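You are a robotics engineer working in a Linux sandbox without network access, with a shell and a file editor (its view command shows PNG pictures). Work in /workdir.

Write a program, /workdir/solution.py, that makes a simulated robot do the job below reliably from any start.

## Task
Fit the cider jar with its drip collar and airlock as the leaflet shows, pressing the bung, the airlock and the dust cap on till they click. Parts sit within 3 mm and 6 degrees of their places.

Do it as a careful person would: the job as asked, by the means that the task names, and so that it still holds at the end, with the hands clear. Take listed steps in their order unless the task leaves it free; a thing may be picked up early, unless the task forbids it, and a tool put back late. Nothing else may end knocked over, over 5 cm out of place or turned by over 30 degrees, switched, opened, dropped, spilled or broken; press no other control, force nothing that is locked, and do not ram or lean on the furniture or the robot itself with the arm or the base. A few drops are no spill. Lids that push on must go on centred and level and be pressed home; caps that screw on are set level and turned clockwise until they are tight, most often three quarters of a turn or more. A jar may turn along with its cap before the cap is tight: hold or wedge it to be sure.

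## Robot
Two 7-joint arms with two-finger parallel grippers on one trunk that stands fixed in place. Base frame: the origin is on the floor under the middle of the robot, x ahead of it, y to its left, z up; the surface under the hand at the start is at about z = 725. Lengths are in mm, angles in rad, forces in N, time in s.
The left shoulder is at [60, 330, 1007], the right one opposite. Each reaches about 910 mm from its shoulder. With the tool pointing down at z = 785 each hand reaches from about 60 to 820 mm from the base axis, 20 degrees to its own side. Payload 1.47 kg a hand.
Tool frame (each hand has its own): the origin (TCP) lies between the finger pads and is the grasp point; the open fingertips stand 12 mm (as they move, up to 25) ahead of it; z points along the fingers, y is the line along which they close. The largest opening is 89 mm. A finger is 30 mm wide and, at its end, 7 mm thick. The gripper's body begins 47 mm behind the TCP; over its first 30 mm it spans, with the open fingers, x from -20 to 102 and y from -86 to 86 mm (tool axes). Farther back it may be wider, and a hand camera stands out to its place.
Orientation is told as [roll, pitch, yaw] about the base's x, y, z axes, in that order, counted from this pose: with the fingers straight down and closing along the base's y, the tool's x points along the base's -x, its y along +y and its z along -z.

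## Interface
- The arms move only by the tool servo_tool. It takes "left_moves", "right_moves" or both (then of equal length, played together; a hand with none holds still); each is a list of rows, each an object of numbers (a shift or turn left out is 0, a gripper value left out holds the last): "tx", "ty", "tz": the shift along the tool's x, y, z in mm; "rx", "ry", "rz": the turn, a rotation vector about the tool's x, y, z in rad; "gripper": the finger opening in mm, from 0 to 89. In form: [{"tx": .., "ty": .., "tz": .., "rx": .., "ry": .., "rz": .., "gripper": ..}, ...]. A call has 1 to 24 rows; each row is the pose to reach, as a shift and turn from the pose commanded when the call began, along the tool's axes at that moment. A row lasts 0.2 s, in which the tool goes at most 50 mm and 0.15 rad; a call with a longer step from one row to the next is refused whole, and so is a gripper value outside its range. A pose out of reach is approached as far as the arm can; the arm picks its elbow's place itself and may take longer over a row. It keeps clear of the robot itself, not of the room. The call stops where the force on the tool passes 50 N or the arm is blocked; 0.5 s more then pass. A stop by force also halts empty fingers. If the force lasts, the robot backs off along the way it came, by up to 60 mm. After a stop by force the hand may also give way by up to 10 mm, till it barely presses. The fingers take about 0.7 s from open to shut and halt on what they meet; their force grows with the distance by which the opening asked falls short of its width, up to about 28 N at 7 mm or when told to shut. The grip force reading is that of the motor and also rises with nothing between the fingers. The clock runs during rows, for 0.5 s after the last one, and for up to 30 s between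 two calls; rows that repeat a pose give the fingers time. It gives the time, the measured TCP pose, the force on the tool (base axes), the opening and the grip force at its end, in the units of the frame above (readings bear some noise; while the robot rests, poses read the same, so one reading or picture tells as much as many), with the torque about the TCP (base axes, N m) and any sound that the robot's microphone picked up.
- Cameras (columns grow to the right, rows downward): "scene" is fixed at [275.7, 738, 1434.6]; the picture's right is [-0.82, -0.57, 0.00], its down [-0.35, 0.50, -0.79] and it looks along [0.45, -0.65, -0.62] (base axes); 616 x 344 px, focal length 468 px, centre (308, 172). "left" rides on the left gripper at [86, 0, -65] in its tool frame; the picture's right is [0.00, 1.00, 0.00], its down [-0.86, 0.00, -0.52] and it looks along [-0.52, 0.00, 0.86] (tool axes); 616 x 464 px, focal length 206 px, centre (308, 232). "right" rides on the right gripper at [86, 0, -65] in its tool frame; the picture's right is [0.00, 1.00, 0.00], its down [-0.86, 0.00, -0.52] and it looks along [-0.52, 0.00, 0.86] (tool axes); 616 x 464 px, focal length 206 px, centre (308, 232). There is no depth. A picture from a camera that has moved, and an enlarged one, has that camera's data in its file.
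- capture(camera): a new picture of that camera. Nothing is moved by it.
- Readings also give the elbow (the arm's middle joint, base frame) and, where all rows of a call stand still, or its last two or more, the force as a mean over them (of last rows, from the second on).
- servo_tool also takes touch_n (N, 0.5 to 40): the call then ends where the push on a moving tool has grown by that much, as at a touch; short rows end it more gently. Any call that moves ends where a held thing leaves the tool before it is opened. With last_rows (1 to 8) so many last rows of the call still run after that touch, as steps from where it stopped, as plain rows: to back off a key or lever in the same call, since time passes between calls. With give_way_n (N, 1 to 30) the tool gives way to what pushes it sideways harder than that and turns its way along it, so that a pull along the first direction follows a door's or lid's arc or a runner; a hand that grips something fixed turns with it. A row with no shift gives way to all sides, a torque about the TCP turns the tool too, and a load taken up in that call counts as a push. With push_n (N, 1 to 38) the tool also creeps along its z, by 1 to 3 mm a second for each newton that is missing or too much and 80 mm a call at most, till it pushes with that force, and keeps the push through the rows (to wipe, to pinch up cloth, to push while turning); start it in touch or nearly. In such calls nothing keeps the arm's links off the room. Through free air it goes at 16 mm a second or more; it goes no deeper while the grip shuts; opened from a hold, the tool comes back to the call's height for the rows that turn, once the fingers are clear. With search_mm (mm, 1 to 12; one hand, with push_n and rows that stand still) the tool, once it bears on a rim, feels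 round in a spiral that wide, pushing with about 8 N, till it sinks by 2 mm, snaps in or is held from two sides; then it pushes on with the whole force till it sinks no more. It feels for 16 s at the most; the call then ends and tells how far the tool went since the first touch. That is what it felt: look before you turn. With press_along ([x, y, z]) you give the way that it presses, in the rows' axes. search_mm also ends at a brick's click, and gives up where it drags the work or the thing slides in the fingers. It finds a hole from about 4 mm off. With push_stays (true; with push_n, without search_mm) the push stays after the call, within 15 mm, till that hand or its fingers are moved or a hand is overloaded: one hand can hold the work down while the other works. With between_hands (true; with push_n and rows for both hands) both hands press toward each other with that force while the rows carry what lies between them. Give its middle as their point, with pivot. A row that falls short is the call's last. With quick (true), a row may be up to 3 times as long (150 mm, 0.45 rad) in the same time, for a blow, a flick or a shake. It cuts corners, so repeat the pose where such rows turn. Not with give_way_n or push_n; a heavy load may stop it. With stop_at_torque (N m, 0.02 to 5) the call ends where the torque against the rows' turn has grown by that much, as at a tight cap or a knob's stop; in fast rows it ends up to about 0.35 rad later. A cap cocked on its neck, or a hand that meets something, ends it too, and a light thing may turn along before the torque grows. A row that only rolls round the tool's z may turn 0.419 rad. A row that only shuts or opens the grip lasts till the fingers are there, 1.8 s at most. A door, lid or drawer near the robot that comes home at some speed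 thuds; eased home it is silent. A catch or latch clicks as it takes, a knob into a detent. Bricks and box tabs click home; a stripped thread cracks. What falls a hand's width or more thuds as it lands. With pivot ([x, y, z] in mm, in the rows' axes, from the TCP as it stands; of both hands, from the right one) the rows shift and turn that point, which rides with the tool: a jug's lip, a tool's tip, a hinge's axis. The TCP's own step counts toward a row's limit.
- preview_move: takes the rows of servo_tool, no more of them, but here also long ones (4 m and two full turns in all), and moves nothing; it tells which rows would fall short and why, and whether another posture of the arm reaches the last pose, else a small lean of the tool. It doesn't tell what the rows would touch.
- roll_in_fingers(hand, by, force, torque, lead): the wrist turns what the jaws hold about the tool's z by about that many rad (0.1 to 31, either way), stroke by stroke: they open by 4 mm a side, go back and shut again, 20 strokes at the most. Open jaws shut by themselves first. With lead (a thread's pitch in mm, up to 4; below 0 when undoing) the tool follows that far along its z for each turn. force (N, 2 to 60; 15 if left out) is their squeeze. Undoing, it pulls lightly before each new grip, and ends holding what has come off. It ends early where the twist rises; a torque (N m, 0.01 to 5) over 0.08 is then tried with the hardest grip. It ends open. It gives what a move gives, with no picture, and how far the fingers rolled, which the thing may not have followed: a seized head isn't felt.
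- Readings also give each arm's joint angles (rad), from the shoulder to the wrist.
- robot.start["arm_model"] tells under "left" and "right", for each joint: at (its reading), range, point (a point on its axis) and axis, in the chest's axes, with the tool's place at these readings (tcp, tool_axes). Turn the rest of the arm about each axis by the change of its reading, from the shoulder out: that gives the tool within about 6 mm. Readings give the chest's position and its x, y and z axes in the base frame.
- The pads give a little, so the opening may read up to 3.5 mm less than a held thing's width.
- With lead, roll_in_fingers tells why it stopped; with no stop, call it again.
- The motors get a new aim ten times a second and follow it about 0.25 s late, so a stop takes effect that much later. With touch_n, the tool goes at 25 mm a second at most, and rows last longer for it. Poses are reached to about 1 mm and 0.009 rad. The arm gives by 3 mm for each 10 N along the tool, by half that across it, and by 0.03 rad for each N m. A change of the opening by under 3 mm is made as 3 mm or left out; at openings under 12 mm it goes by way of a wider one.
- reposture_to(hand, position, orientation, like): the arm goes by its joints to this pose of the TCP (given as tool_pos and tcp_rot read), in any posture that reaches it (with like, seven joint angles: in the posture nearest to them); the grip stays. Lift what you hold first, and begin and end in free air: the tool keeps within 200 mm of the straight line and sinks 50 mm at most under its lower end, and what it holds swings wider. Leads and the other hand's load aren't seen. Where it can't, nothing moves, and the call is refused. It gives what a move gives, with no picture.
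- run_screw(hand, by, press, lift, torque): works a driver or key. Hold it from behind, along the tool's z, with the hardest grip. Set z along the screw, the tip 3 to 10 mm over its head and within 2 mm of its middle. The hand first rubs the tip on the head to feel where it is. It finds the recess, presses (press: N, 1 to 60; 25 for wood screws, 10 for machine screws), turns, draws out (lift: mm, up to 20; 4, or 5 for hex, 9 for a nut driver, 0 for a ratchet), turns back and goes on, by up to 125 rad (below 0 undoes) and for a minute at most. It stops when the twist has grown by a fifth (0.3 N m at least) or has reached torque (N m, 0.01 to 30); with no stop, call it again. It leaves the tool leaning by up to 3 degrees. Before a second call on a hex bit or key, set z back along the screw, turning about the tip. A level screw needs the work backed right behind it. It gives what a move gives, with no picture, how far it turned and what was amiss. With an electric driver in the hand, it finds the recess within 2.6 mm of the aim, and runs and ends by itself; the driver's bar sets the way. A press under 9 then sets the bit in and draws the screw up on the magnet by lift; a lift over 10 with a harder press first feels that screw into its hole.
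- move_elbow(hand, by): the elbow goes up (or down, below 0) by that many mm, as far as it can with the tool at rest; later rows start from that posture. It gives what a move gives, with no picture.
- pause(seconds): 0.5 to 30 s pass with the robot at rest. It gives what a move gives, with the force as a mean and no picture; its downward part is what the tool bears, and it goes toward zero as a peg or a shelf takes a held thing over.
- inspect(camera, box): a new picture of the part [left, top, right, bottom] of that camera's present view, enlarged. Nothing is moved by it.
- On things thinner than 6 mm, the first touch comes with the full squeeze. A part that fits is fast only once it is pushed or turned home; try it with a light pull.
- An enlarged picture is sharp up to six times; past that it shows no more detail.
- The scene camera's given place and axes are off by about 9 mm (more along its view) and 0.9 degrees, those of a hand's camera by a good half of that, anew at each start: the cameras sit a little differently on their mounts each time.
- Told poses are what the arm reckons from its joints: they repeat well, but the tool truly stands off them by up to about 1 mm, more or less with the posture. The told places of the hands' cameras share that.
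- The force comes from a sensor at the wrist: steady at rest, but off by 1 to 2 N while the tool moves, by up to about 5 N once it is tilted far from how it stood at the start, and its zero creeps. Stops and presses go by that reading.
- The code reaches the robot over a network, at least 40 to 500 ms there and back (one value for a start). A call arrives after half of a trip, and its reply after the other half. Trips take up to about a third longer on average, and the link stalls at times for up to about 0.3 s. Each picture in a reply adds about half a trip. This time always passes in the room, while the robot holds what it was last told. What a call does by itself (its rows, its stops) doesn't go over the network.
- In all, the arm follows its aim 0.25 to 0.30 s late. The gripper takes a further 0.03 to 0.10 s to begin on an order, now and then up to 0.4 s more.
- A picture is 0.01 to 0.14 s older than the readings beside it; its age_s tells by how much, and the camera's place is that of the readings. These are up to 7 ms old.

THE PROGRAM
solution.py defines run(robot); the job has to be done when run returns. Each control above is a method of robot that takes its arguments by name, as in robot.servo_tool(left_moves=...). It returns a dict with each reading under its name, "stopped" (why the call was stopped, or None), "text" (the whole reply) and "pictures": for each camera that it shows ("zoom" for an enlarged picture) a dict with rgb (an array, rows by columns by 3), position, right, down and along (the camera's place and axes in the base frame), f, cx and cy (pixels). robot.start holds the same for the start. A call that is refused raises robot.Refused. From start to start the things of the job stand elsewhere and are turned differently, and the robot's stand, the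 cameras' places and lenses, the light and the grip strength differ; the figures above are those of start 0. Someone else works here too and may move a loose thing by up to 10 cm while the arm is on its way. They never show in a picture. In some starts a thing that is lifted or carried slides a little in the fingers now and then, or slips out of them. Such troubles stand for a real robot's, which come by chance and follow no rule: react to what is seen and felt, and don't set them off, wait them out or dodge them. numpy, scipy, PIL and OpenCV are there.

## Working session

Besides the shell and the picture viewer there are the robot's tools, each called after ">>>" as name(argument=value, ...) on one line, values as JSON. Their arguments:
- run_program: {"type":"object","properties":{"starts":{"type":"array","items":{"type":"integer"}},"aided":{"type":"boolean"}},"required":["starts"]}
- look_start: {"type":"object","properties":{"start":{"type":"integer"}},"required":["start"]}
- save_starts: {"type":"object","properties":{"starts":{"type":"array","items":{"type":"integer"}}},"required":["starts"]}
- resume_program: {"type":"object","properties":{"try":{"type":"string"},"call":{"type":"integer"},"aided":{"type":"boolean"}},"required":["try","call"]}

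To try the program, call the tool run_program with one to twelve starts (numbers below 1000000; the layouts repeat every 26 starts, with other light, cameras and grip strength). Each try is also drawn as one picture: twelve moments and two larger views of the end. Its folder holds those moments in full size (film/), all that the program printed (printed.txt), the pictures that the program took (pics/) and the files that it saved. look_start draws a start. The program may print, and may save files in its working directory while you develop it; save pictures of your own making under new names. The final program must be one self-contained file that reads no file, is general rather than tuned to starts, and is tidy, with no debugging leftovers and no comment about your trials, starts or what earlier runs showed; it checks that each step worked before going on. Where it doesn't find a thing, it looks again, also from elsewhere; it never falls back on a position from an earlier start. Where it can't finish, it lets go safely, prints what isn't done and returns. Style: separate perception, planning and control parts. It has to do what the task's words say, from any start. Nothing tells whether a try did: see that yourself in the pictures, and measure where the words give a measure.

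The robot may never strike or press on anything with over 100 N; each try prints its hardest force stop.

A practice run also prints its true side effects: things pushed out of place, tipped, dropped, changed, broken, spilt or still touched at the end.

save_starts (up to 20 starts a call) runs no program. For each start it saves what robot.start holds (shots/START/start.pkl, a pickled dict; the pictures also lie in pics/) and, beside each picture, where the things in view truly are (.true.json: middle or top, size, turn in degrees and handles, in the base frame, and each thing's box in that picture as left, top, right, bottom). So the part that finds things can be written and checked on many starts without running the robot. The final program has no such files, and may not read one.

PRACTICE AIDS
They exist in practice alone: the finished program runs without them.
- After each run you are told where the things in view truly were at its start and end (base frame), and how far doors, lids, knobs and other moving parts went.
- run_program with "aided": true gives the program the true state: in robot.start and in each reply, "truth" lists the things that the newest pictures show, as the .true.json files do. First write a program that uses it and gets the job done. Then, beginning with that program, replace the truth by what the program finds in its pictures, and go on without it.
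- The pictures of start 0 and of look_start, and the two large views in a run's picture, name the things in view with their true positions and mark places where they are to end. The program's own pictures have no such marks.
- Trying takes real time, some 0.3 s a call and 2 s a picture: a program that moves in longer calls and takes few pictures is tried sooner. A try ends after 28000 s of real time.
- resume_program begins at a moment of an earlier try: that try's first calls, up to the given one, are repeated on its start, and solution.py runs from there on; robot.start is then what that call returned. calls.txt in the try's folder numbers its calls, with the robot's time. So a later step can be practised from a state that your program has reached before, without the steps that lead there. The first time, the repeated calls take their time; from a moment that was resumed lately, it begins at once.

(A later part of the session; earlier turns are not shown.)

```bash
cd /workdir; cat dev/src/a_geometry.py dev/src/b_fit.py
```

```text
"""Fit the cider jar with its drip collar, bung, airlock, float and dust cap.

Lengths are in mm, angles in rad and forces in N. Poses are 4 x 4 matrices in the base frame
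unless a name says otherwise. The file has five parts: geometry, perception, planning, control
and the job itself.
"""
import contextlib
import copy
import itertools
import math
from dataclasses import dataclass
from functools import cached_property, lru_cache

import cv2
import numpy as np
from scipy.spatial.transform import Rotation

# ======================================================================================
# Geometry: poses, the shapes of the parts and the shape of the hand
# ======================================================================================

TABLE = 725.0
UP = np.array([0.0, 0.0, 1.0])
FINGERS_DOWN = np.diag([-1.0, 1.0, -1.0])
FULL_OPENING = 89.0


def unit(v):
    v = np.asarray(v, float)
    return v / (np.linalg.norm(v, axis=-1, keepdims=True) + 1e-12)


def heading(angle):
    return np.array([math.cos(angle), math.sin(angle), 0.0])


def bearing(v):
    return math.atan2(v[1], v[0])


def angle_between(a, b):
    return math.acos(np.clip(unit(a) @ unit(b), -1.0, 1.0))


def turn(vector):
    """The rotation matrix of a rotation vector."""
    return cv2.Rodrigues(np.array(vector, float))[0]


def turn_vector(matrix):
    return Rotation.from_matrix(matrix).as_rotvec()


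def pose(position=(0.0, 0.0, 0.0), axes=None):
    result = np.eye(4)
    result[:3, 3] = position
    if axes is not None:
        result[:3, :3] = axes
    return result


def inverse(frame):
    return pose(-frame[:3, :3].T @ frame[:3, 3], frame[:3, :3].T)


def shifted(frame, shift):
    return pose(frame[:3, 3] + shift, frame[:3, :3])


def raised(frame, height):
    return shifted(frame, height * UP)


def turned_about(pivot, vector):
    """The motion that turns things about a point."""
    axes = turn(vector)
    return pose(pivot - axes @ pivot, axes)


def apply(frame, points):
    return np.asarray(points, float) @ frame[:3, :3].T + frame[:3, 3]


def between(start, end, shares):
    """Poses on the straight way from one pose to another."""
    spin = turn_vector(start[:3, :3].T @ end[:3, :3])
    return [pose(start[:3, 3] + share * (end[:3, 3] - start[:3, 3]),
                 start[:3, :3] @ turn(share * spin)) for share in shares]


def gap(start, end):
    """The distance and the angle between two poses."""
    cosine = (np.trace(start[:3, :3].T @ end[:3, :3]) - 1) / 2
    return np.linalg.norm(end[:3, 3] - start[:3, 3]), math.acos(np.clip(cosine, -1.0, 1.0))


def leaning(azimuth, tilt):
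    """Tool axes with the fingers leaning toward an azimuth and the camera on that side."""
    out = heading(azimuth)
    x = math.sin(tilt) * UP + math.cos(tilt) * out
    z = math.sin(tilt) * out - math.cos(tilt) * UP
    return np.column_stack([x, np.cross(z, x), z])


@dataclass(frozen=True, eq=False)
class Shape:
    """A solid of revolution, the way up it stands on the finished jar."""
    name: str
    profile: tuple          # (radius, height) corners, counter-clockwise
    rings: tuple            # (radius, height) of the edges that show in a picture
    stripe: tuple = None    # (radius, height) of a dark line round it

    @cached_property
    def radius(self):
        return max(r for r, _ in self.profile)

    @cached_property
    def height(self):
        return max(z for _, z in self.profile)

    @cached_property
    def _section(self):
        image = np.zeros((int(10 * self.height) + 21, int(10 * self.radius) + 11), np.uint8)
        cv2.fillPoly(image, [np.round(10 * np.array(self.profile)).astype(np.int32) + (0, 10)], 1)
        return cv2.erode(image, np.ones((3, 3), np.uint8)).astype(bool)

    def contains(self, r, z):
        rows, columns = self._section.shape
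        return self._section[np.clip(10 * z + 10.5, 0, rows - 1).astype(int),
                             np.clip(10 * r + 0.5, 0, columns - 1).astype(int)]

    @cached_property
    def _distances(self):
        image = np.ones((int(2 * self.height) + 401, int(2 * self.radius) + 201), np.uint8)
        outer = [(0.0, 0.0)] + self.outside + [(0.0, self.height)]
        cv2.fillPoly(image, [np.round(2 * np.array(outer)).astype(np.int32) + (0, 200)], 0)
        return (cv2.distanceTransform(image, cv2.DIST_L2, 5)
                - cv2.distanceTransform(1 - image, cv2.DIST_L2, 5)) / 2

    def distance(self, r, z):
        """The distance to the solid with its hollows filled; it levels off at 100 mm."""
        rows, columns = self._distances.shape
        return self._distances[np.clip(2 * z + 200.5, 0, rows - 1).astype(int),
                               np.clip(2 * r + 0.5, 0, columns - 1).astype(int)]

    @cached_property
    def outside(self):
        """The corners of the outer wall, from the bottom up."""
        heights = [z for _, z in self.profile]
        first = len(heights) - 1 - heights[::-1].index(0) if heights[-1] else 1
        return list(self.profile[first:heights.index(self.height) + 1])


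JAR = Shape(
    "cider jar",
    ((0, 0), (72, 0), (76, 4), (76, 92), (73, 106), (65, 119), (52, 129), (37, 135.5), (22, 139),
     (22, 163.5), (20.5, 165), (17.9, 165), (16.4, 163.5), (16.4, 130), (0, 130)),
    rings=((22, 163.5), (20.5, 165), (17.9, 165), (16.4, 163.5)))
COLLAR = Shape(
    "drip collar",
    ((24, 0), (28, 0), (29, 1), (29, 15), (28, 16), (24, 16), (23, 15), (23, 1)),
    rings=((29, 1), (29, 15), (28, 16), (24, 16), (23, 15), (23, 1)))
BUNG = Shape(
    "bung",
    ((5.2, 0), (14.35, 0), (18.65, 34), (6.7, 34), (5.2, 32.5)),
    rings=((5.2, 0), (14.35, 0), (18.65, 34), (6.7, 34), (5.2, 32.5)))
AIRLOCK = Shape(
    "airlock",
    ((0, 0), (4, 0), (5, 2), (5, 30.3), (18.5, 30.3), (18.5, 85), (16.3, 85), (16.3, 33), (0, 33)),
    rings=((4, 0), (18.5, 30.3), (18.5, 85), (16.3, 85)),
    stripe=(18.6, 54.3))
FLOAT = Shape(
    "float",
    ((11, 0), (12.5, 0), (12.5, 38.5), (11, 40), (0, 40), (0, 38), (11, 38)),
    rings=((11, 0), (12.5, 0), (12.5, 38.5), (11, 40)))
CAP = Shape(
    "dust cap",
    ((19, 0), (22, 0), (22, 12.8), (20.8, 14), (0, 14), (0, 12), (19, 12)),
    rings=((19, 0), (22, 0), (22, 12.8), (20.8, 14)))
PARTS = (COLLAR, BUNG, AIRLOCK, FLOAT, CAP)


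@dataclass(frozen=True, eq=False)
class Body:
    """A shape somewhere: the middle of its lower end and the direction of its upper end."""
    shape: Shape
    foot: np.ndarray
    axis: np.ndarray

    def at(self, height):
        return self.foot + height * self.axis

    @property
    def centre(self):
        return self.at(self.shape.height / 2)

    @property
    def top(self):
        return self.at(self.shape.height)

    @property
    def tilt(self):
        return angle_between(self.axis, UP)

    def moved(self, motion):
        return Body(self.shape, apply(motion, self.foot), motion[:3, :3] @ self.axis)

    def polar(self, points):
        """The points' distances from the axis and their heights along it."""
        offset = points - self.foot
        z = offset @ self.axis
        return np.sqrt(np.maximum(np.einsum("...i,...i", offset, offset) - z * z, 0.0)), z

    def distance(self, points):
        return self.shape.distance(*self.polar(points))

    def circle(self, radius, height, count):
        """Points on a circle round the axis, and its tangents there."""
        a = unit(np.cross(self.axis, (0.31, 0.83, 0.46)))
        b = np.cross(self.axis, a)
        angles = np.linspace(0, 2 * math.pi, count, endpoint=False)[:, None]
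        return (self.at(height) + radius * (np.cos(angles) * a + np.sin(angles) * b),
                np.cos(angles) * b - np.sin(angles) * a)


def upright(shape, foot):
    return Body(shape, np.array(foot, float), UP)


@dataclass(frozen=True)
class Seat:
    """Where a part belongs, and how it is put there."""
    host: Shape         # the thing that it goes into or over
    height: float       # of its lower end above the table
    depth: float        # of its lower end under the host's top
    free: float         # so much of its lower end must be clear of the fingers
    pitch: float        # the angle between fingers and part that suits best
    force: float        # the most that pressing it home may take; 0 where it rests loose


SEATS = {
    COLLAR: Seat(JAR, 138.0, 27.0, 2.0, 0.1, 0.0),
    BUNG: Seat(JAR, 150.0, 15.0, 20.0, 0.1, 38.0),
    AIRLOCK: Seat(BUNG, 154.5, 29.5, 42.0, 1.4, 32.0),
    FLOAT: Seat(AIRLOCK, 187.0, 52.5, 28.0, 0.45, 0.0),
    CAP: Seat(AIRLOCK, 228.0, 11.5, 1.5, 0.45, 26.0),
}


def seated(shape, jar):
    return jar if shape is JAR else upright(shape, jar.at(SEATS[shape].height))


def fingertip(opening):
    """How far the fingertips stand ahead of the TCP; the fingers swing on 55 mm links."""
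    return math.sqrt(55.0 ** 2 - (opening / 2 - 8.9) ** 2) - 29.95


def finger_boxes(opening):
    """(lowest corner, highest corner) of the fingers and their links, in the tool frame."""
    tip, y = fingertip(opening), opening / 2
    one_side = [((-15.5, y, tip - 40), (15.5, y + 7, tip)),
                ((-9, y + 5, tip - 45), (9, y + 14, tip - 13)),
                ((-16, y + 3, tip - 62), (16, y + 26, tip - 38))]
    return one_side + [((x0, -y1, z0), (x1, -y0, z1)) for (x0, y0, z0), (x1, y1, z1) in one_side]


PALM = ((-22, -55, -100), (22, 55, -47))
CAMERA = pose((86, 0, -65), np.array([[0, 1, 0], [-0.8564, 0, -0.5163], [-0.5163, 0, 0.8564]]).T)


# ======================================================================================
# Perception: camera views and the fitting of shapes to their edges
# ======================================================================================

CAMERA_KEYS = ("right", "down", "along", "position")


def taken_from(picture, tool):
    """A hand camera's picture with the camera data that it would have at another tool pose."""
    return {**picture, **dict(zip(CAMERA_KEYS, (tool @ CAMERA)[:3].T))}


class View:
    """A picture from a hand camera, whose true pose in the tool frame is `mount`."""

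    def __init__(self, picture, mount, opening):
        told = np.column_stack([picture[key] for key in CAMERA_KEYS])
        self.tool = pose(told[:, 3], told[:, :3]) @ inverse(CAMERA)
        self.frame = self.tool @ mount
        self.eye = self.frame[:3, 3]
        self.f = picture["f"]
        self.centre = np.array([picture["cx"], picture["cy"]]) - 0.5
        self.rgb = picture["rgb"]
        self.size = np.array(self.rgb.shape[1::-1])
        self.opening = opening

    def project(self, points):
        local = (points - self.eye) @ self.frame[:3, :3]
        return local[..., :2] / np.maximum(local[..., 2:], 1.0) * self.f + self.centre

    def onto_level(self, pixels, height):
        """Where the rays through some pixels meet a level plane."""
        slopes = (np.asarray(pixels, float) - self.centre) / self.f
        rays = np.concatenate([slopes, np.ones_like(slopes[..., :1])], -1) @ self.frame[:3, :3].T
        return self.eye + rays * (height - self.eye[2]) / np.minimum(rays[..., 2:], -1e-3)

    def scale(self, point):
        """Pixels to a millimetre at a point."""
        return self.f / max((point - self.eye) @ self.frame[:3, 2], 1.0)

    def shows(self, pixels, border=4):
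        return ((pixels >= border) & (pixels <= self.size - 1 - border)).all(-1)

    def look_up(self, image, pixels):
        index = np.clip(pixels + 0.5, 0, self.size - 1).astype(int)
        return image[index[..., 1], index[..., 0]]

    @cached_property
    def smooth(self):
        return cv2.GaussianBlur(self.rgb.astype(np.float32), (0, 0), 1.1)

    @cached_property
    def _edge_tensor(self):
        gx, gy = (cv2.Sobel(self.smooth, cv2.CV_32F, *order) / 8 for order in ((1, 0), (0, 1)))
        xx, xy, yy = (gx * gx).sum(-1), (gx * gy).sum(-1), (gy * gy).sum(-1)
        return np.dstack([xx - yy, 2 * xy]) / (np.sqrt(xx + yy)[..., None] + 4.0) ** 2

    def edge_field(self, blur):
        """Edge strength and direction (as cosine and sine of the doubled angle), spread out."""
        return cv2.GaussianBlur(self._edge_tensor, (0, 0), max(blur, 0.6))

    def sample(self, pixels):
        return cv2.remap(self.smooth, pixels.astype(np.float32), None, cv2.INTER_LINEAR,
                         borderMode=cv2.BORDER_REPLICATE)


@dataclass(frozen=True)
class Edges:
    """Points where a picture should show an edge, or a dark line, along a tangent."""
    points: np.ndarray
    tangents: np.ndarray
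    dark: np.ndarray

    def __getitem__(self, keep):
        return Edges(self.points[keep], self.tangents[keep], self.dark[keep])

    def moved(self, motion):
        return Edges(apply(motion, self.points), self.tangents @ motion[:3, :3].T, self.dark)

    def in_picture(self, view):
        """The pixels and the edge normals there."""
        pixels = view.project(self.points)
        along = unit(view.project(self.points + 0.1 * self.tangents) - pixels)
        return pixels, along[:, ::-1] * (1, -1)


def joined_edges(pieces):
    return Edges(np.vstack([points for points, _, _ in pieces]),
                 np.vstack([np.broadcast_to(unit(tangents), points.shape)
                            for points, tangents, _ in pieces]),
                 np.concatenate([np.full(len(points), dark) for points, _, dark in pieces]))


def body_edges(body, eye):
    """A body's rings and the straight outlines of its walls, as seen from an eye."""
    shape = body.shape
    pieces = [(*body.circle(r, z, int(12 + 2.5 * r)), False) for r, z in shape.rings]
    if shape.stripe:
        pieces.append((*body.circle(*shape.stripe, 90), True))
    distance, level = body.polar(eye)
    toward = unit(eye - body.at(level))
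    for (r0, z0), (r1, z1) in zip(shape.outside, shape.outside[1:]):
        if z1 - z0 < 8 or r0 > 40:
            continue
        cosine = (r0 + (r1 - r0) * (level - z0) / (z1 - z0)) / max(distance, 1e-3)
        if abs(cosine) > 0.97:
            continue
        for side in (1, -1):
            out = cosine * toward + side * math.sqrt(1 - cosine ** 2) * np.cross(body.axis, toward)
            low, high = body.at(z0) + r0 * out, body.at(z1) + r1 * out
            shares = np.linspace(0.08, 0.92, int((z1 - z0) / 1.6))[:, None]
            pieces.append((low + shares * (high - low), high - low, False))
    return joined_edges(pieces)


def hidden_by_bodies(points, eye, bodies):
    rays = unit(eye - points)
    hidden = np.zeros(len(points), bool)
    for body in bodies:
        bound = math.hypot(body.shape.radius, body.shape.height / 2)
        nearest = np.einsum("ij,ij->i", body.centre - points, rays)
        miss = np.linalg.norm(points + nearest[:, None] * rays - body.centre, axis=1)
        near = np.flatnonzero((miss < bound) & (nearest > -bound) & ~hidden)
        steps = np.maximum(nearest[near, None] + np.linspace(-bound, bound, 90), 0.7)
        samples = points[near, None] + steps[..., None] * rays[near, None]
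        hidden[near] = body.shape.contains(*body.polar(samples)).any(1)
    return hidden


def hidden_by_hand(points, eye, tool, opening):
    to_tool = inverse(tool)
    start = apply(to_tool, eye)
    rays = apply(to_tool, points) - start + 1e-9
    hidden = np.zeros(len(points), bool)
    for low, high in finger_boxes(opening) + [PALM]:
        a, b = (np.array(low) - 0.6 - start) / rays, (np.array(high) + 0.6 - start) / rays
        hidden |= np.minimum(a, b).max(1) < np.minimum(np.maximum(a, b).min(1), 1.0)
    return hidden


def visible_edges(view, bodies, others=()):
    """The edges of some bodies that neither they, the hand nor other bodies hide."""
    pieces = [body_edges(body, view.eye) for body in bodies]
    edges = Edges(*(np.concatenate([getattr(piece, field) for piece in pieces])
                    for field in ("points", "tangents", "dark")))
    edges = edges[view.shows(view.project(edges.points))]
    edges = edges[~hidden_by_hand(edges.points, view.eye, view.tool, view.opening)]
    return edges[~hidden_by_bodies(edges.points, view.eye, [*bodies, *others])]


def match_edges(view, edges, width):
    """The nearest strong edge across each model edge: pixels, normals, offsets and weights."""
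    pixels, normals = edges.in_picture(view)
    steps = np.arange(-width - 0.5, width + 0.51, 0.25)
    colours = view.sample(pixels[:, None] + normals[:, None] * steps[:, None])
    strength = np.linalg.norm(colours[:, 4:] - colours[:, :-4], axis=-1)
    brightness = colours.mean(-1)[edges.dark]
    strength[edges.dark] = (brightness.max(1, keepdims=True) - brightness[:, 2:-2]) / 2
    steps = steps[2:-2]
    peaks = np.zeros_like(strength)
    inner = strength[:, 1:-1]
    peaks[:, 1:-1] = inner * ((inner >= strength[:, :-2]) & (inner >= strength[:, 2:]))
    best = (peaks / (peaks + 8) * np.exp(-0.5 * (steps / width) ** 2)).argmax(1)
    found = peaks[np.arange(len(best)), best]
    return pixels, normals, steps[best], np.clip((found - 1.5) / 5, 0, 1)


@dataclass(frozen=True)
class Freedom:
    """One way in which a fit may move a model: a shift or a turn, up to some amount."""
    twist: np.ndarray
    reach: float
    step: float


def slide(direction, reach, step=1.0):
    return Freedom(np.concatenate([direction, np.zeros(3)]), reach, step)


def swing(direction, reach, step=0.04):
    return Freedom(np.concatenate([np.zeros(3), direction]), reach, step)


@dataclass(frozen=True)
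class Fit:
    motion: np.ndarray
    support: float      # the share of the model's visible edges that the picture confirms
    count: int          # how many edge points were visible

    @property
    def evidence(self):
        """Above zero where more edges speak for the model than against it."""
        return self.count * (self.support - 0.45)


class EdgeFitter:
    """Moves a model, by a grid search and then by least squares, onto the edges in some views.

    `edges_of(view, motion)` gives the model's visible edges after a motion.
    """

    def __init__(self, views, edges_of, pivot, freedoms):
        self.views, self.edges_of, self.pivot = views, edges_of, pivot
        self.twists = np.array([freedom.twist for freedom in freedoms])
        self.reach = np.array([freedom.reach for freedom in freedoms])
        self.step = np.array([freedom.step for freedom in freedoms])

    def best(self, tries=4):
        fits = [self._refine(amounts) for amounts in self._search(tries)]
        return max(fits, key=lambda fit: fit.support, default=Fit(np.eye(4), 0.0, 0))

    def _motion(self, amounts):
        twist = amounts @ self.twists
        return shifted(turned_about(self.pivot, twist[3:]), twist[:3])

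    def _search(self, tries):
        counts = (self.reach / self.step).astype(int)
        grid = np.array(list(itertools.product(*(range(-n, n + 1) for n in counts))))
        twists = (grid * self.step) @ self.twists
        turns = Rotation.from_rotvec(twists[:, 3:]).as_matrix().transpose(0, 2, 1)
        scores = np.zeros(len(grid))
        for view in self.views:
            edges = self.edges_of(view, np.eye(4))
            if len(edges.points) < 12:
                continue
            edges = edges[::1 + len(edges.points) // 200]
            nx, ny = edges.in_picture(view)[1].T
            direction = np.column_stack([nx * nx - ny * ny, 2 * nx * ny])
            field = view.edge_field(0.5 * self.step[0] * view.scale(self.pivot))
            for part in np.array_split(np.arange(len(grid)), 1 + len(grid) // 2000):
                points = (edges.points - self.pivot) @ turns[part]
                pixels = view.project(points + (self.pivot + twists[part, :3])[:, None])
                agreement = (view.look_up(field, pixels) * direction).sum(-1)
                scores[part] += np.sqrt(np.maximum(agreement, 0)).sum(1)
        starts = []
        while len(starts) < tries and scores.max() > 0:
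            cell = grid[scores.argmax()]
            starts.append(cell * self.step)
            scores[np.abs(grid - cell).max(1) <= 1] = 0
        return starts

    def _refine(self, amounts):
        for width in (1.0, 0.7, 0.45, 0.3):
            visible = [self.edges_of(view, self._motion(amounts)) for view in self.views]
            if sum(len(edges.points) for edges in visible) < 12:
                return Fit(self._motion(amounts), 0.0, 0)
            for _ in range(2):
                rows, errors, weights = self._linearise(visible, amounts, width)
                prior = np.diag(1 / self.reach ** 2)
                change = np.linalg.solve(rows.T @ (rows * weights[:, None]) + 4 * prior,
                                         rows.T @ (errors * weights) - 4 * prior @ amounts)
                step = self._motion(amounts + change) @ inverse(self._motion(amounts))
                visible = [edges.moved(step) for edges in visible]
                amounts = amounts + change
        _, _, weights = self._linearise(visible, amounts, 0.3)
        return Fit(self._motion(amounts), float(weights.mean()), len(weights))

    def _linearise(self, visible, amounts, width):
        pivot = apply(self._motion(amounts), self.pivot)
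        rows, errors, weights = [], [], []
        for view, edges in zip(self.views, visible):
            if not len(edges.points):
                continue
            span = max(width * view.scale(pivot), 2.5)
            pixels, normals, offsets, found = match_edges(view, edges, span)
            flow = self.twists[:, None, :3] + np.cross(self.twists[:, None, 3:], edges.points - pivot)
            rows.append(((view.project(edges.points + 1e-3 * flow) - pixels) * normals).sum(-1).T * 1e3)
            errors.append(offsets)
            weights.append(found / (1 + (offsets / (0.5 * span)) ** 2))
        return np.vstack(rows), np.concatenate(errors), np.concatenate(weights)


def fit_bodies(views, bodies, freedoms, others=(), tries=4):
    """Fits bodies that move as one; gives them moved, and the fit."""
    def edges_of(view, motion):
        return visible_edges(view, [body.moved(motion) for body in bodies], others)

    fit = EdgeFitter(views, edges_of, bodies[0].centre, freedoms).best(tries)
    return [body.moved(fit.motion) for body in bodies], fit


def finger_edges(opening):
    """The outlines of the fingers that the hand's own camera sees, in the tool frame."""
    lines = (((-15.25, 0.05, -6), (-15.25, 0.05, -32), 20),
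             ((-10, 0.05, -1.04), (10, 0.05, -1.04), 16),
             ((15.45, 7.04, -4), (15.45, 7.04, -14), 12),
             ((14.45, 3, -1.22), (14.45, 6, -1.22), 12),
             ((15.45, 3, -39.85), (15.45, 6, -39.85), 8))
    pieces = []
    for side, (start, end, count) in itertools.product((1, -1), lines):
        points = (np.linspace(start, end, count) + (0, opening / 2, fingertip(opening))) * (1, side, 1)
        pieces.append((points, points[1] - points[0], False))
    return joined_edges(pieces)


def calibrate_mount(pictures, openings):
    """Finds a hand camera's true pose from pictures of its own fingers; gives it and the fit."""
    def edges_of(view, motion):
        edges = finger_edges(view.opening).moved(motion)
        return edges[view.shows(view.project(edges.points))]

    mount = CAMERA
    for reach in (11.0, 0.9):
        views = [View(taken_from(picture, pose()), mount, opening)
                 for picture, opening in zip(pictures, openings)]
        freedoms = ([slide(axis, reach) for axis in np.eye(3)]
                    + [swing(axis, 0.012) for axis in np.eye(3)])
        fit = EdgeFitter(views, edges_of, np.zeros(3), freedoms).best()
        mount = inverse(fit.motion) @ mount
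    return mount, fit
```

```bash
cd /workdir; cat dev/src/c_find.py dev/src/d_chain.py
```

```text
# ======================================================================================
# Perception: finding the things on the table
# ======================================================================================

COLOURS = {     # ranges of hue (degrees), saturation and lightness, all counted from the table's
    JAR: ((40, 58), (0.55, 1.4), (-0.9, 0.7)),
    COLLAR: ((10, 46), (0.14, 0.80), (-2.0, -0.2)),
    BUNG: ((22, 42), (0.80, 2.0), (-0.9, 0.7)),
    AIRLOCK: ((-180, 180), (0.0, 0.32), (0.18, 1.1)),
    FLOAT: ((62, 90), (0.70, 2.5), (-0.8, 0.8)),
    CAP: ((-8, 21), (0.70, 2.0), (-1.0, 0.6)),
}
CELL = 5.0
GRID = np.stack(np.meshgrid(np.arange(250, 1151, CELL), np.arange(-750, 901, CELL),
                            indexing="ij"), -1)
TALLEST = 1005.0


def on_level(points, height):
    return np.concatenate([points, np.full_like(points[..., :1], height)], -1)


def in_grid(image, points):
    """The values of a map of the table under some points."""
    index = np.clip((points[..., :2] - GRID[0, 0]) / CELL + 0.5, 0, np.subtract(image.shape[:2], 1))
    return image[index[..., 0].astype(int), index[..., 1].astype(int)]


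def disc(radius):
    size = 2 * int(radius / CELL + 0.5) + 1
    return cv2.getStructuringElement(cv2.MORPH_ELLIPSE, (size, size))


def tints(view):
    """Red over green and green over blue, as logarithms, and the lightness."""
    logs = np.log(cv2.GaussianBlur(view.rgb.astype(np.float32), (0, 0), 0.7) + 4)
    return -np.diff(logs), logs.mean(-1)


def table_tint(view):
    """The table's colour, from a view of the space in front of the robot."""
    pixels = view.project(on_level(GRID[40:100, 90:210].reshape(-1, 2), TABLE))
    samples = view.look_up(tints(view)[0], pixels[view.shows(pixels)])[::8]
    neighbours = np.linalg.norm(samples[:, None] - samples, axis=-1) < 0.06
    return np.median(samples[neighbours[neighbours.sum(1).argmax()]], axis=0)


class Colours:
    """Sorts the pixels of a view from above by their colour."""

    def __init__(self, view, table):
        self.view = view
        self.scale = view.scale(view.onto_level(view.centre, TABLE))
        tint, light = tints(view)
        red, green = np.moveaxis(tint - table, -1, 0)
        self.hue, self.saturation = np.degrees(np.arctan2(green, red)), np.hypot(red, green)
        plain = (self.saturation < 0.12).astype(np.float32)
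        small = [cv2.GaussianBlur(cv2.resize(image, None, fx=1 / 8, fy=1 / 8,
                                             interpolation=cv2.INTER_AREA), (0, 0), 7 * self.scale)
                 for image in (plain * light, plain)]
        self.light = light - cv2.resize(small[0] / (small[1] + 1e-9), tuple(view.size))
        table = (self.saturation < 0.14) & (self.light < 0.18) & (self.light > -0.75)
        table = cv2.morphologyEx(table.astype(np.uint8), cv2.MORPH_OPEN, np.ones((5, 5)))
        self.table = self._patches(table, 2500, np.inf)

    def _patches(self, mask, least, most):
        """A mask's connected patches within a range of areas, in square mm of the table."""
        _, labels, stats, _ = cv2.connectedComponentsWithStats(mask.astype(np.uint8))
        areas = stats[:, cv2.CC_STAT_AREA] / self.scale ** 2
        return ((areas > least) & (areas < most))[labels] & (labels > 0)

    def of(self, shape):
        """The pixels that have a thing's colour, in patches of about its size."""
        mask = np.all([(low <= values) & (values <= high) for values, (low, high)
                       in zip((self.hue, self.saturation, self.light), COLOURS[shape])], axis=0)
        if shape in (COLLAR, AIRLOCK):
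            mask &= cv2.dilate(self.saturation, np.ones((7, 7))) < 0.85
        area = shape.radius * (math.pi * shape.radius + shape.height)
        return self._patches(mask, 0.04 * area, (8 if shape is JAR else 2.2) * area)

    def mapped(self, mask, points):
        """A mask's values where some points fall in the picture."""
        pixels = self.view.project(points)
        return self.view.look_up(mask, pixels) & self.view.shows(pixels, 2)


class Survey:
    """What several views from above tell: where the table is bare, how high anything that
    covers it can be, and where the things of the job may be."""

    def __init__(self, sortings, loose):
        self.sortings = sortings
        bare = np.any([colours.mapped(colours.table, on_level(GRID, TABLE))
                       for colours in sortings], axis=0)
        wide = cv2.morphologyEx(bare.astype(np.uint8), cv2.MORPH_OPEN, disc(45)).astype(bool)
        self.low, self.high = GRID[wide].min(0), GRID[wide].max(0)
        self.bare = bare & self._over_table(GRID)
        self.heights = np.where(self.bare, TABLE, TALLEST)
        for height in np.arange(TABLE + 10, TALLEST, 10):
            unknown = self.heights == TALLEST
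            self.heights[unknown] = np.where(self._seen_through(GRID[unknown], height), height, TALLEST)
        self.places = {shape: self._places_of(shape) for shape in (JAR, *loose)}
        for shape in loose:
            for place in self.places[shape][:1]:
                self._level_off(shape, place)

    def _level_off(self, shape, place):
        """Gives the map a part's own height: views overstate it, and see through the airlock."""
        distance = np.linalg.norm(GRID - place[:2], axis=-1)
        height = TABLE + min(shape.height, 40.0) + 5
        self.heights[(distance < shape.radius + 12) & (self.heights > height)] = height
        if shape is AIRLOCK:
            self.heights[(distance < 70) & self.bare & (self._votes(shape, 18.0) > 0)] = height

    def clear(self, body):
        """Takes a thing whose pose is known off the map."""
        near = body.distance(on_level(GRID, min(body.centre[2], TABLE + 40))) < 12
        _, labels = cv2.connectedComponents((self.heights > TABLE).astype(np.uint8))
        patch = np.isin(labels, labels[near & (labels > 0)])
        reach = math.hypot(body.shape.radius, body.shape.height / 2) + 18
        alone = not (patch & (np.linalg.norm(GRID - body.centre[:2], axis=-1) > reach)).any()
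        self.heights[near | (patch & alone)] = TABLE

    def _over_table(self, points):
        return ((points[..., :2] >= self.low) & (points[..., :2] <= self.high)).all(-1)

    def _seen_through(self, places, height):
        points = on_level(places, height)
        return np.any([colours.mapped(colours.table, points) & self._over_table(
            colours.view.onto_level(colours.view.project(points), TABLE))
            for colours in self.sortings], axis=0)

    def _votes(self, shape, height):
        points = on_level(GRID, TABLE + height)
        return sum(1.0 * colours.mapped(colours.of(shape), points) for colours in self.sortings)

    def _places_of(self, shape):
        """The likeliest places of a thing, the best first: of its colour, with table round it."""
        height, radius = (120.0, 50.0) if shape is JAR else (12.0, shape.radius)
        votes = self._votes(shape, height)
        if shape is not AIRLOCK:
            votes *= np.where(self.heights >= TABLE + height, 1.0, 0.3)
        votes *= np.where(self.heights < TABLE + height + 130, 1.0, 0.3) * self._over_table(GRID)
        inner, rim = disc(radius), disc(radius + 40) - np.pad(disc(radius + 25), 3)
        scores = (cv2.filter2D(votes, -1, inner / inner.sum())
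                  * (0.05 + cv2.filter2D(1.0 * self.bare, -1, rim / rim.sum())) ** 2)
        places = []
        while len(places) < 3 and scores.max() > 0.05:
            place = GRID[np.unravel_index(scores.argmax(), scores.shape)]
            places.append(np.append(place, TABLE + height))
            scores[np.linalg.norm(GRID - place, axis=-1) < 1.5 * shape.radius + 25] = 0
        return places


def lying(shape, place, azimuth):
    """A part on its side, its middle over a place and its upper end toward an azimuth."""
    (r0, z0), (r1, z1) = max(zip(shape.outside, shape.outside[1:]), key=lambda w: w[1][1] - w[0][1])
    slope = math.atan2(r1 - r0, z1 - z0)
    axis = math.cos(slope) * heading(azimuth) + math.sin(slope) * UP
    level = TABLE + r0 * math.cos(slope) + (shape.height / 2 - z0) * math.sin(slope)
    return Body(shape, np.append(place[:2], level) - shape.height / 2 * axis, axis)


def standing(shape, place, way=1):
    """A part on the table: right way up for `way` 1, upside down for -1."""
    return Body(shape, np.append(place[:2], TABLE + (way < 0) * shape.height), way * UP)


def refit_resting(view, body, others, reach, twist=0.12, tries=4):
    """Fits a part that rests on the table, searching `reach` mm round where it was."""
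    step = max(1.0, reach / 9)
    if abs(body.axis[2]) > 0.7:
        freedoms = [slide(axis, reach, step) for axis in np.eye(3)[:2]]
    else:
        along = heading(bearing(body.axis))
        freedoms = [slide(np.cross(UP, along), reach, step), swing(UP, twist, 0.06 * step),
                    slide(along, reach * max(1.0, body.shape.height / 50), step)]
    (body,), fit = fit_bodies([view], [body], freedoms + [slide(UP, 2.0, 3.0)], others, tries)
    return body, fit


def best_of(fits):
    return max(fits, key=lambda pair: pair[1].evidence)


def recognise_part(view, shape, place, others):
    """The resting pose near a place that best explains a close view, and its fit."""
    guesses = [standing(shape, place, way) for way in ((1,) if shape is COLLAR else (1, -1))]
    for azimuth in np.arange(12) * math.pi / 6:
        guesses.append(lying(shape, place - 8 * (shape is AIRLOCK) * heading(azimuth), azimuth))
    fits = [refit_resting(view, guess, others, 15.0, 0.3, 2) for guess in guesses]
    fits.sort(key=lambda pair: -pair[1].evidence)
    return best_of(refit_resting(view, body, others, 3.0) for body, _ in fits[:4])


def recognise_jar(view, place, loads):
    """The jar near a place, bearing one of some sets of parts, and its fit."""
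    fits = []
    for parts, x, y in itertools.product(loads, (-11, 0, 11), (-11, 0, 11)):
        jar = standing(JAR, place + (x, y, 0))
        fits.append(fit_upright(view, [seated(shape, jar) for shape in (JAR, *parts)], [], 7.0, 2))
    (jar, *_), fit = best_of(fits)
    return standing(JAR, jar.foot), fit


def recognise_on_jar(view, home, others):
    """A part in its seat or caught above it, and its fit."""
    found = fit_freely(view, home, others, 4.0, 0.1)
    if found[1].support > 0.7:
        return found
    heights = np.linspace(0, SEATS[home.shape].depth, 4)[1:]
    caught = [fit_freely(view, upright(home.shape, home.at(height)), others, 12.0, 0.45)
              for height in heights]
    return best_of([found, *caught])


def fit_in_hand(view, held, reach=5.0, twist=0.16):
    """Fits a part between the fingers, which may have slid, turned or been squashed there."""
    tool = view.tool
    x, y, z = tool[:3, :3].T
    body = held.moved(tool)
    squash = min(1.0, (view.opening + 0.5) / (2 * held.shape.radius)) if held.shape is BUNG else 1.0
    widened = copy.copy(view)
    widened.opening = view.opening / squash

    def edges_of(view, motion):
        moved = body.moved(motion)
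        edges = visible_edges(widened, [moved])
        across = (edges.points - moved.centre) @ y
        return Edges(edges.points - (1 - squash) * across[:, None] * y, edges.tangents, edges.dark)

    step = max(1.0, reach / 8)
    freedoms = [slide(x, reach, step), slide(z, reach, step), slide(y, 0.9),
                swing(y, twist, 0.04 * step), swing(np.cross(y, body.axis), 0.03)]
    fit = EdgeFitter([view], edges_of, body.centre, freedoms).best()
    return body.moved(inverse(tool) @ fit.motion), fit


def fit_upright(view, bodies, others, reach, tries=4):
    """Fits things that stand on one another, searching `reach` mm to all sides."""
    freedoms = [slide(axis, reach) for axis in np.eye(3)[:2]] + [slide(UP, 2.0, 3.0)]
    return fit_bodies([view], bodies, freedoms, others, tries)


def fit_freely(view, body, others, reach, twist):
    """Fits a part that may be shifted and tilted any way."""
    a, b = np.linalg.svd(body.axis[None])[2][1:]
    freedoms = ([slide(axis, reach, max(1.0, reach / 4)) for axis in np.eye(3)]
                + [swing(axis, twist, max(0.06, twist / 3)) for axis in (a, b)])
    (body,), fit = fit_bodies([view], [body], freedoms, others)
    return body, fit

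# ======================================================================================
# Planning: arm kinematics
# ======================================================================================

LINKS = np.array([(0, 0, 0), (0, 0, 0), (0, 0, 0), (52.5, 0, 293), (-77.5, 0, 342.5), (0, 0, 0),
                  (-76, 0, 97)])
FLANGE = pose((0, 0, 150), np.diag([-1.0, -1.0, 1.0]))
ARM_SPHERES = ((2, (0, 0, 90), 62), (2, (0, 0, 180), 62), (3, (0, 0, 0), 77), (3, (-77, 0, 90), 62),
               (4, (0, 0, -170), 60), (4, (0, 0, -110), 64), (4, (0, 0, -55), 66),
               (4, (0, 0, 0), 64), (5, (-38, 0, 0), 57), (5, (-76, 0, 0), 57),
               (5, (-76, 0, 40), 52), (5, (-76, 0, 80), 49))     # link, centre, radius with margin


def dot(a, b):
    return np.einsum("...i,...i", a, b)


class Chain:
    """One arm's joints. Postures are joint angles, counted the same way round for both arms."""

    def __init__(self, model, chest):
        self.shoulder = np.array(chest) + model["point"][0]
        self.low, self.high = np.array(model["range"]).T
        self.signs = np.where(np.arange(7) % 2, 1.0, np.sign(model["axis"][0][2]))
        self.outward = math.copysign(1.0, self.shoulder[1])

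    def frames(self, postures):
        """The frames of the seven links and of the tool."""
        postures = np.asarray(postures, float)
        frame, frames = pose(self.shoulder), []
        for joint, offset in enumerate(LINKS):
            a, b = (2, 0) if joint % 2 else (0, 1)
            link = np.broadcast_to(pose(offset), postures.shape[:-1] + (4, 4)).copy()
            link[..., a, a] = link[..., b, b] = np.cos(postures[..., joint])
            link[..., b, a] = np.sin(postures[..., joint])
            link[..., a, b] = -link[..., b, a]
            frame = frame @ link
            frames.append(frame)
        return np.stack(frames + [frame @ FLANGE], axis=-3)

    def tool(self, postures):
        return self.frames(postures)[..., 7, :, :]

    def spheres(self, postures):
        """Centres and radii of spheres that cover the arm."""
        links, centres, radii = (np.array(column) for column in zip(*ARM_SPHERES))
        frames = self.frames(postures)[..., links, :3, :]
        return dot(frames[..., :3], centres[:, None]) + frames[..., 3], radii

    def postures(self, tools, samples=72):
        """Postures that reach some tool poses, a pair for each angle of the last joint, or NaN."""
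        flange = (np.asarray(tools) @ inverse(FLANGE))[..., None, :3, :]
        q7 = np.tile(np.linspace(self.low[6], self.high[6], samples), 2)
        cosine, sine = np.cos(q7)[:, None], np.sin(q7)[:, None]
        x6 = cosine * flange[..., 0] - sine * flange[..., 1]
        y6 = sine * flange[..., 0] + cosine * flange[..., 1]
        z6 = flange[..., 2]
        span = flange[..., 3] - LINKS[6, 0] * x6 - LINKS[6, 2] * z6 - self.shoulder
        along, length = unit(span), np.linalg.norm(span, axis=-1)
        upper, fore = np.linalg.norm(LINKS[3:5], axis=1)
        upper_lean, fore_lean = np.arctan2(LINKS[3:5, 0], LINKS[3:5, 2])
        with np.errstate(invalid="ignore", divide="ignore"):
            bend = np.arccos((length ** 2 - upper ** 2 - fore ** 2) / (2 * upper * fore))
            off = fore_lean - np.arctan2(upper * np.sin(bend), fore + upper * np.cos(bend))
            across = unit(along - dot(along, y6)[..., None] * y6)
            swing = np.repeat((1, -1), samples) * np.arccos(np.cos(off) / dot(along, across))
        z4 = np.cos(swing)[..., None] * across + np.sin(swing)[..., None] * np.cross(y6, across)
        x4 = (along - np.cos(off)[..., None] * z4) / np.sin(off)[..., None]
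        y4 = np.cross(z4, x4)
        q4 = bend + upper_lean - fore_lean
        x3 = np.cos(q4)[..., None] * x4 + np.sin(q4)[..., None] * z4
        z3 = np.cross(x3, y4)
        side = np.where(x3[..., 2] > 0, -1, 1)
        return np.stack([np.arctan2(side * z3[..., 1], side * z3[..., 0]),
                         side * np.arccos(np.clip(z3[..., 2], -1, 1)),
                         np.arctan2(side * y4[..., 2], -side * x3[..., 2]), q4,
                         np.arctan2(-dot(y6, x4), dot(y6, y4)),
                         np.arctan2(dot(z6, np.cross(y6, z4)), dot(z6, z4)),
                         np.broadcast_to(q7, q4.shape)], axis=-1)

    def strain(self, postures):
        """How awkward postures are: elbow out, wrist twisted, near a limit or at full stretch."""
        q1, q2, q3, q4, q5, q6, q7 = np.moveaxis(postures, -1, 0)
        room = np.minimum(postures - self.low, self.high - postures)
        cost = (1.5 * (np.sin(q2) * np.sin(q3)) ** 2 + 0.1 * q3 ** 2 + 0.12 * q5 ** 2
                + 0.03 * q7 ** 2 + 4 * np.maximum(1.2 - q4, 0) ** 2
                + 10 * (np.maximum(0.35 - room, 0) ** 2).sum(-1))
        usable = (room > 0.08).all(-1) & (q4 > 0.62) & (q6 < 2.2) & (np.abs(q1) < 2.2)
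        return np.where(usable, cost, np.inf)

    def easiest(self, tool):
        postures = self.postures(tool)
        return postures[self.strain(postures).argmin()]

    def follow(self, posture, target, steps=8):
        """The posture after a straight move of the tool with the least joint motion, or None."""
        posture = np.array(posture)
        for goal in between(self.tool(posture), target, [*np.arange(1, steps) / steps, 1, 1, 1]):
            frames = self.frames(posture)
            tool = frames[7]
            axes = frames[np.arange(7), :3, 2 - np.arange(7) % 2]
            jacobian = np.hstack([np.cross(axes, tool[:3, 3] - frames[:7, :3, 3]) / 1000, axes]).T
            error = np.concatenate([(goal[:3, 3] - tool[:3, 3]) / 1000,
                                    turn_vector(goal[:3, :3] @ tool[:3, :3].T)])
            posture += jacobian.T @ np.linalg.solve(jacobian @ jacobian.T + 1e-5 * np.eye(6), error)
        reached = gap(self.tool(posture), target)[0] < 0.5 and np.isfinite(self.strain(posture))
        return posture if reached else None
```

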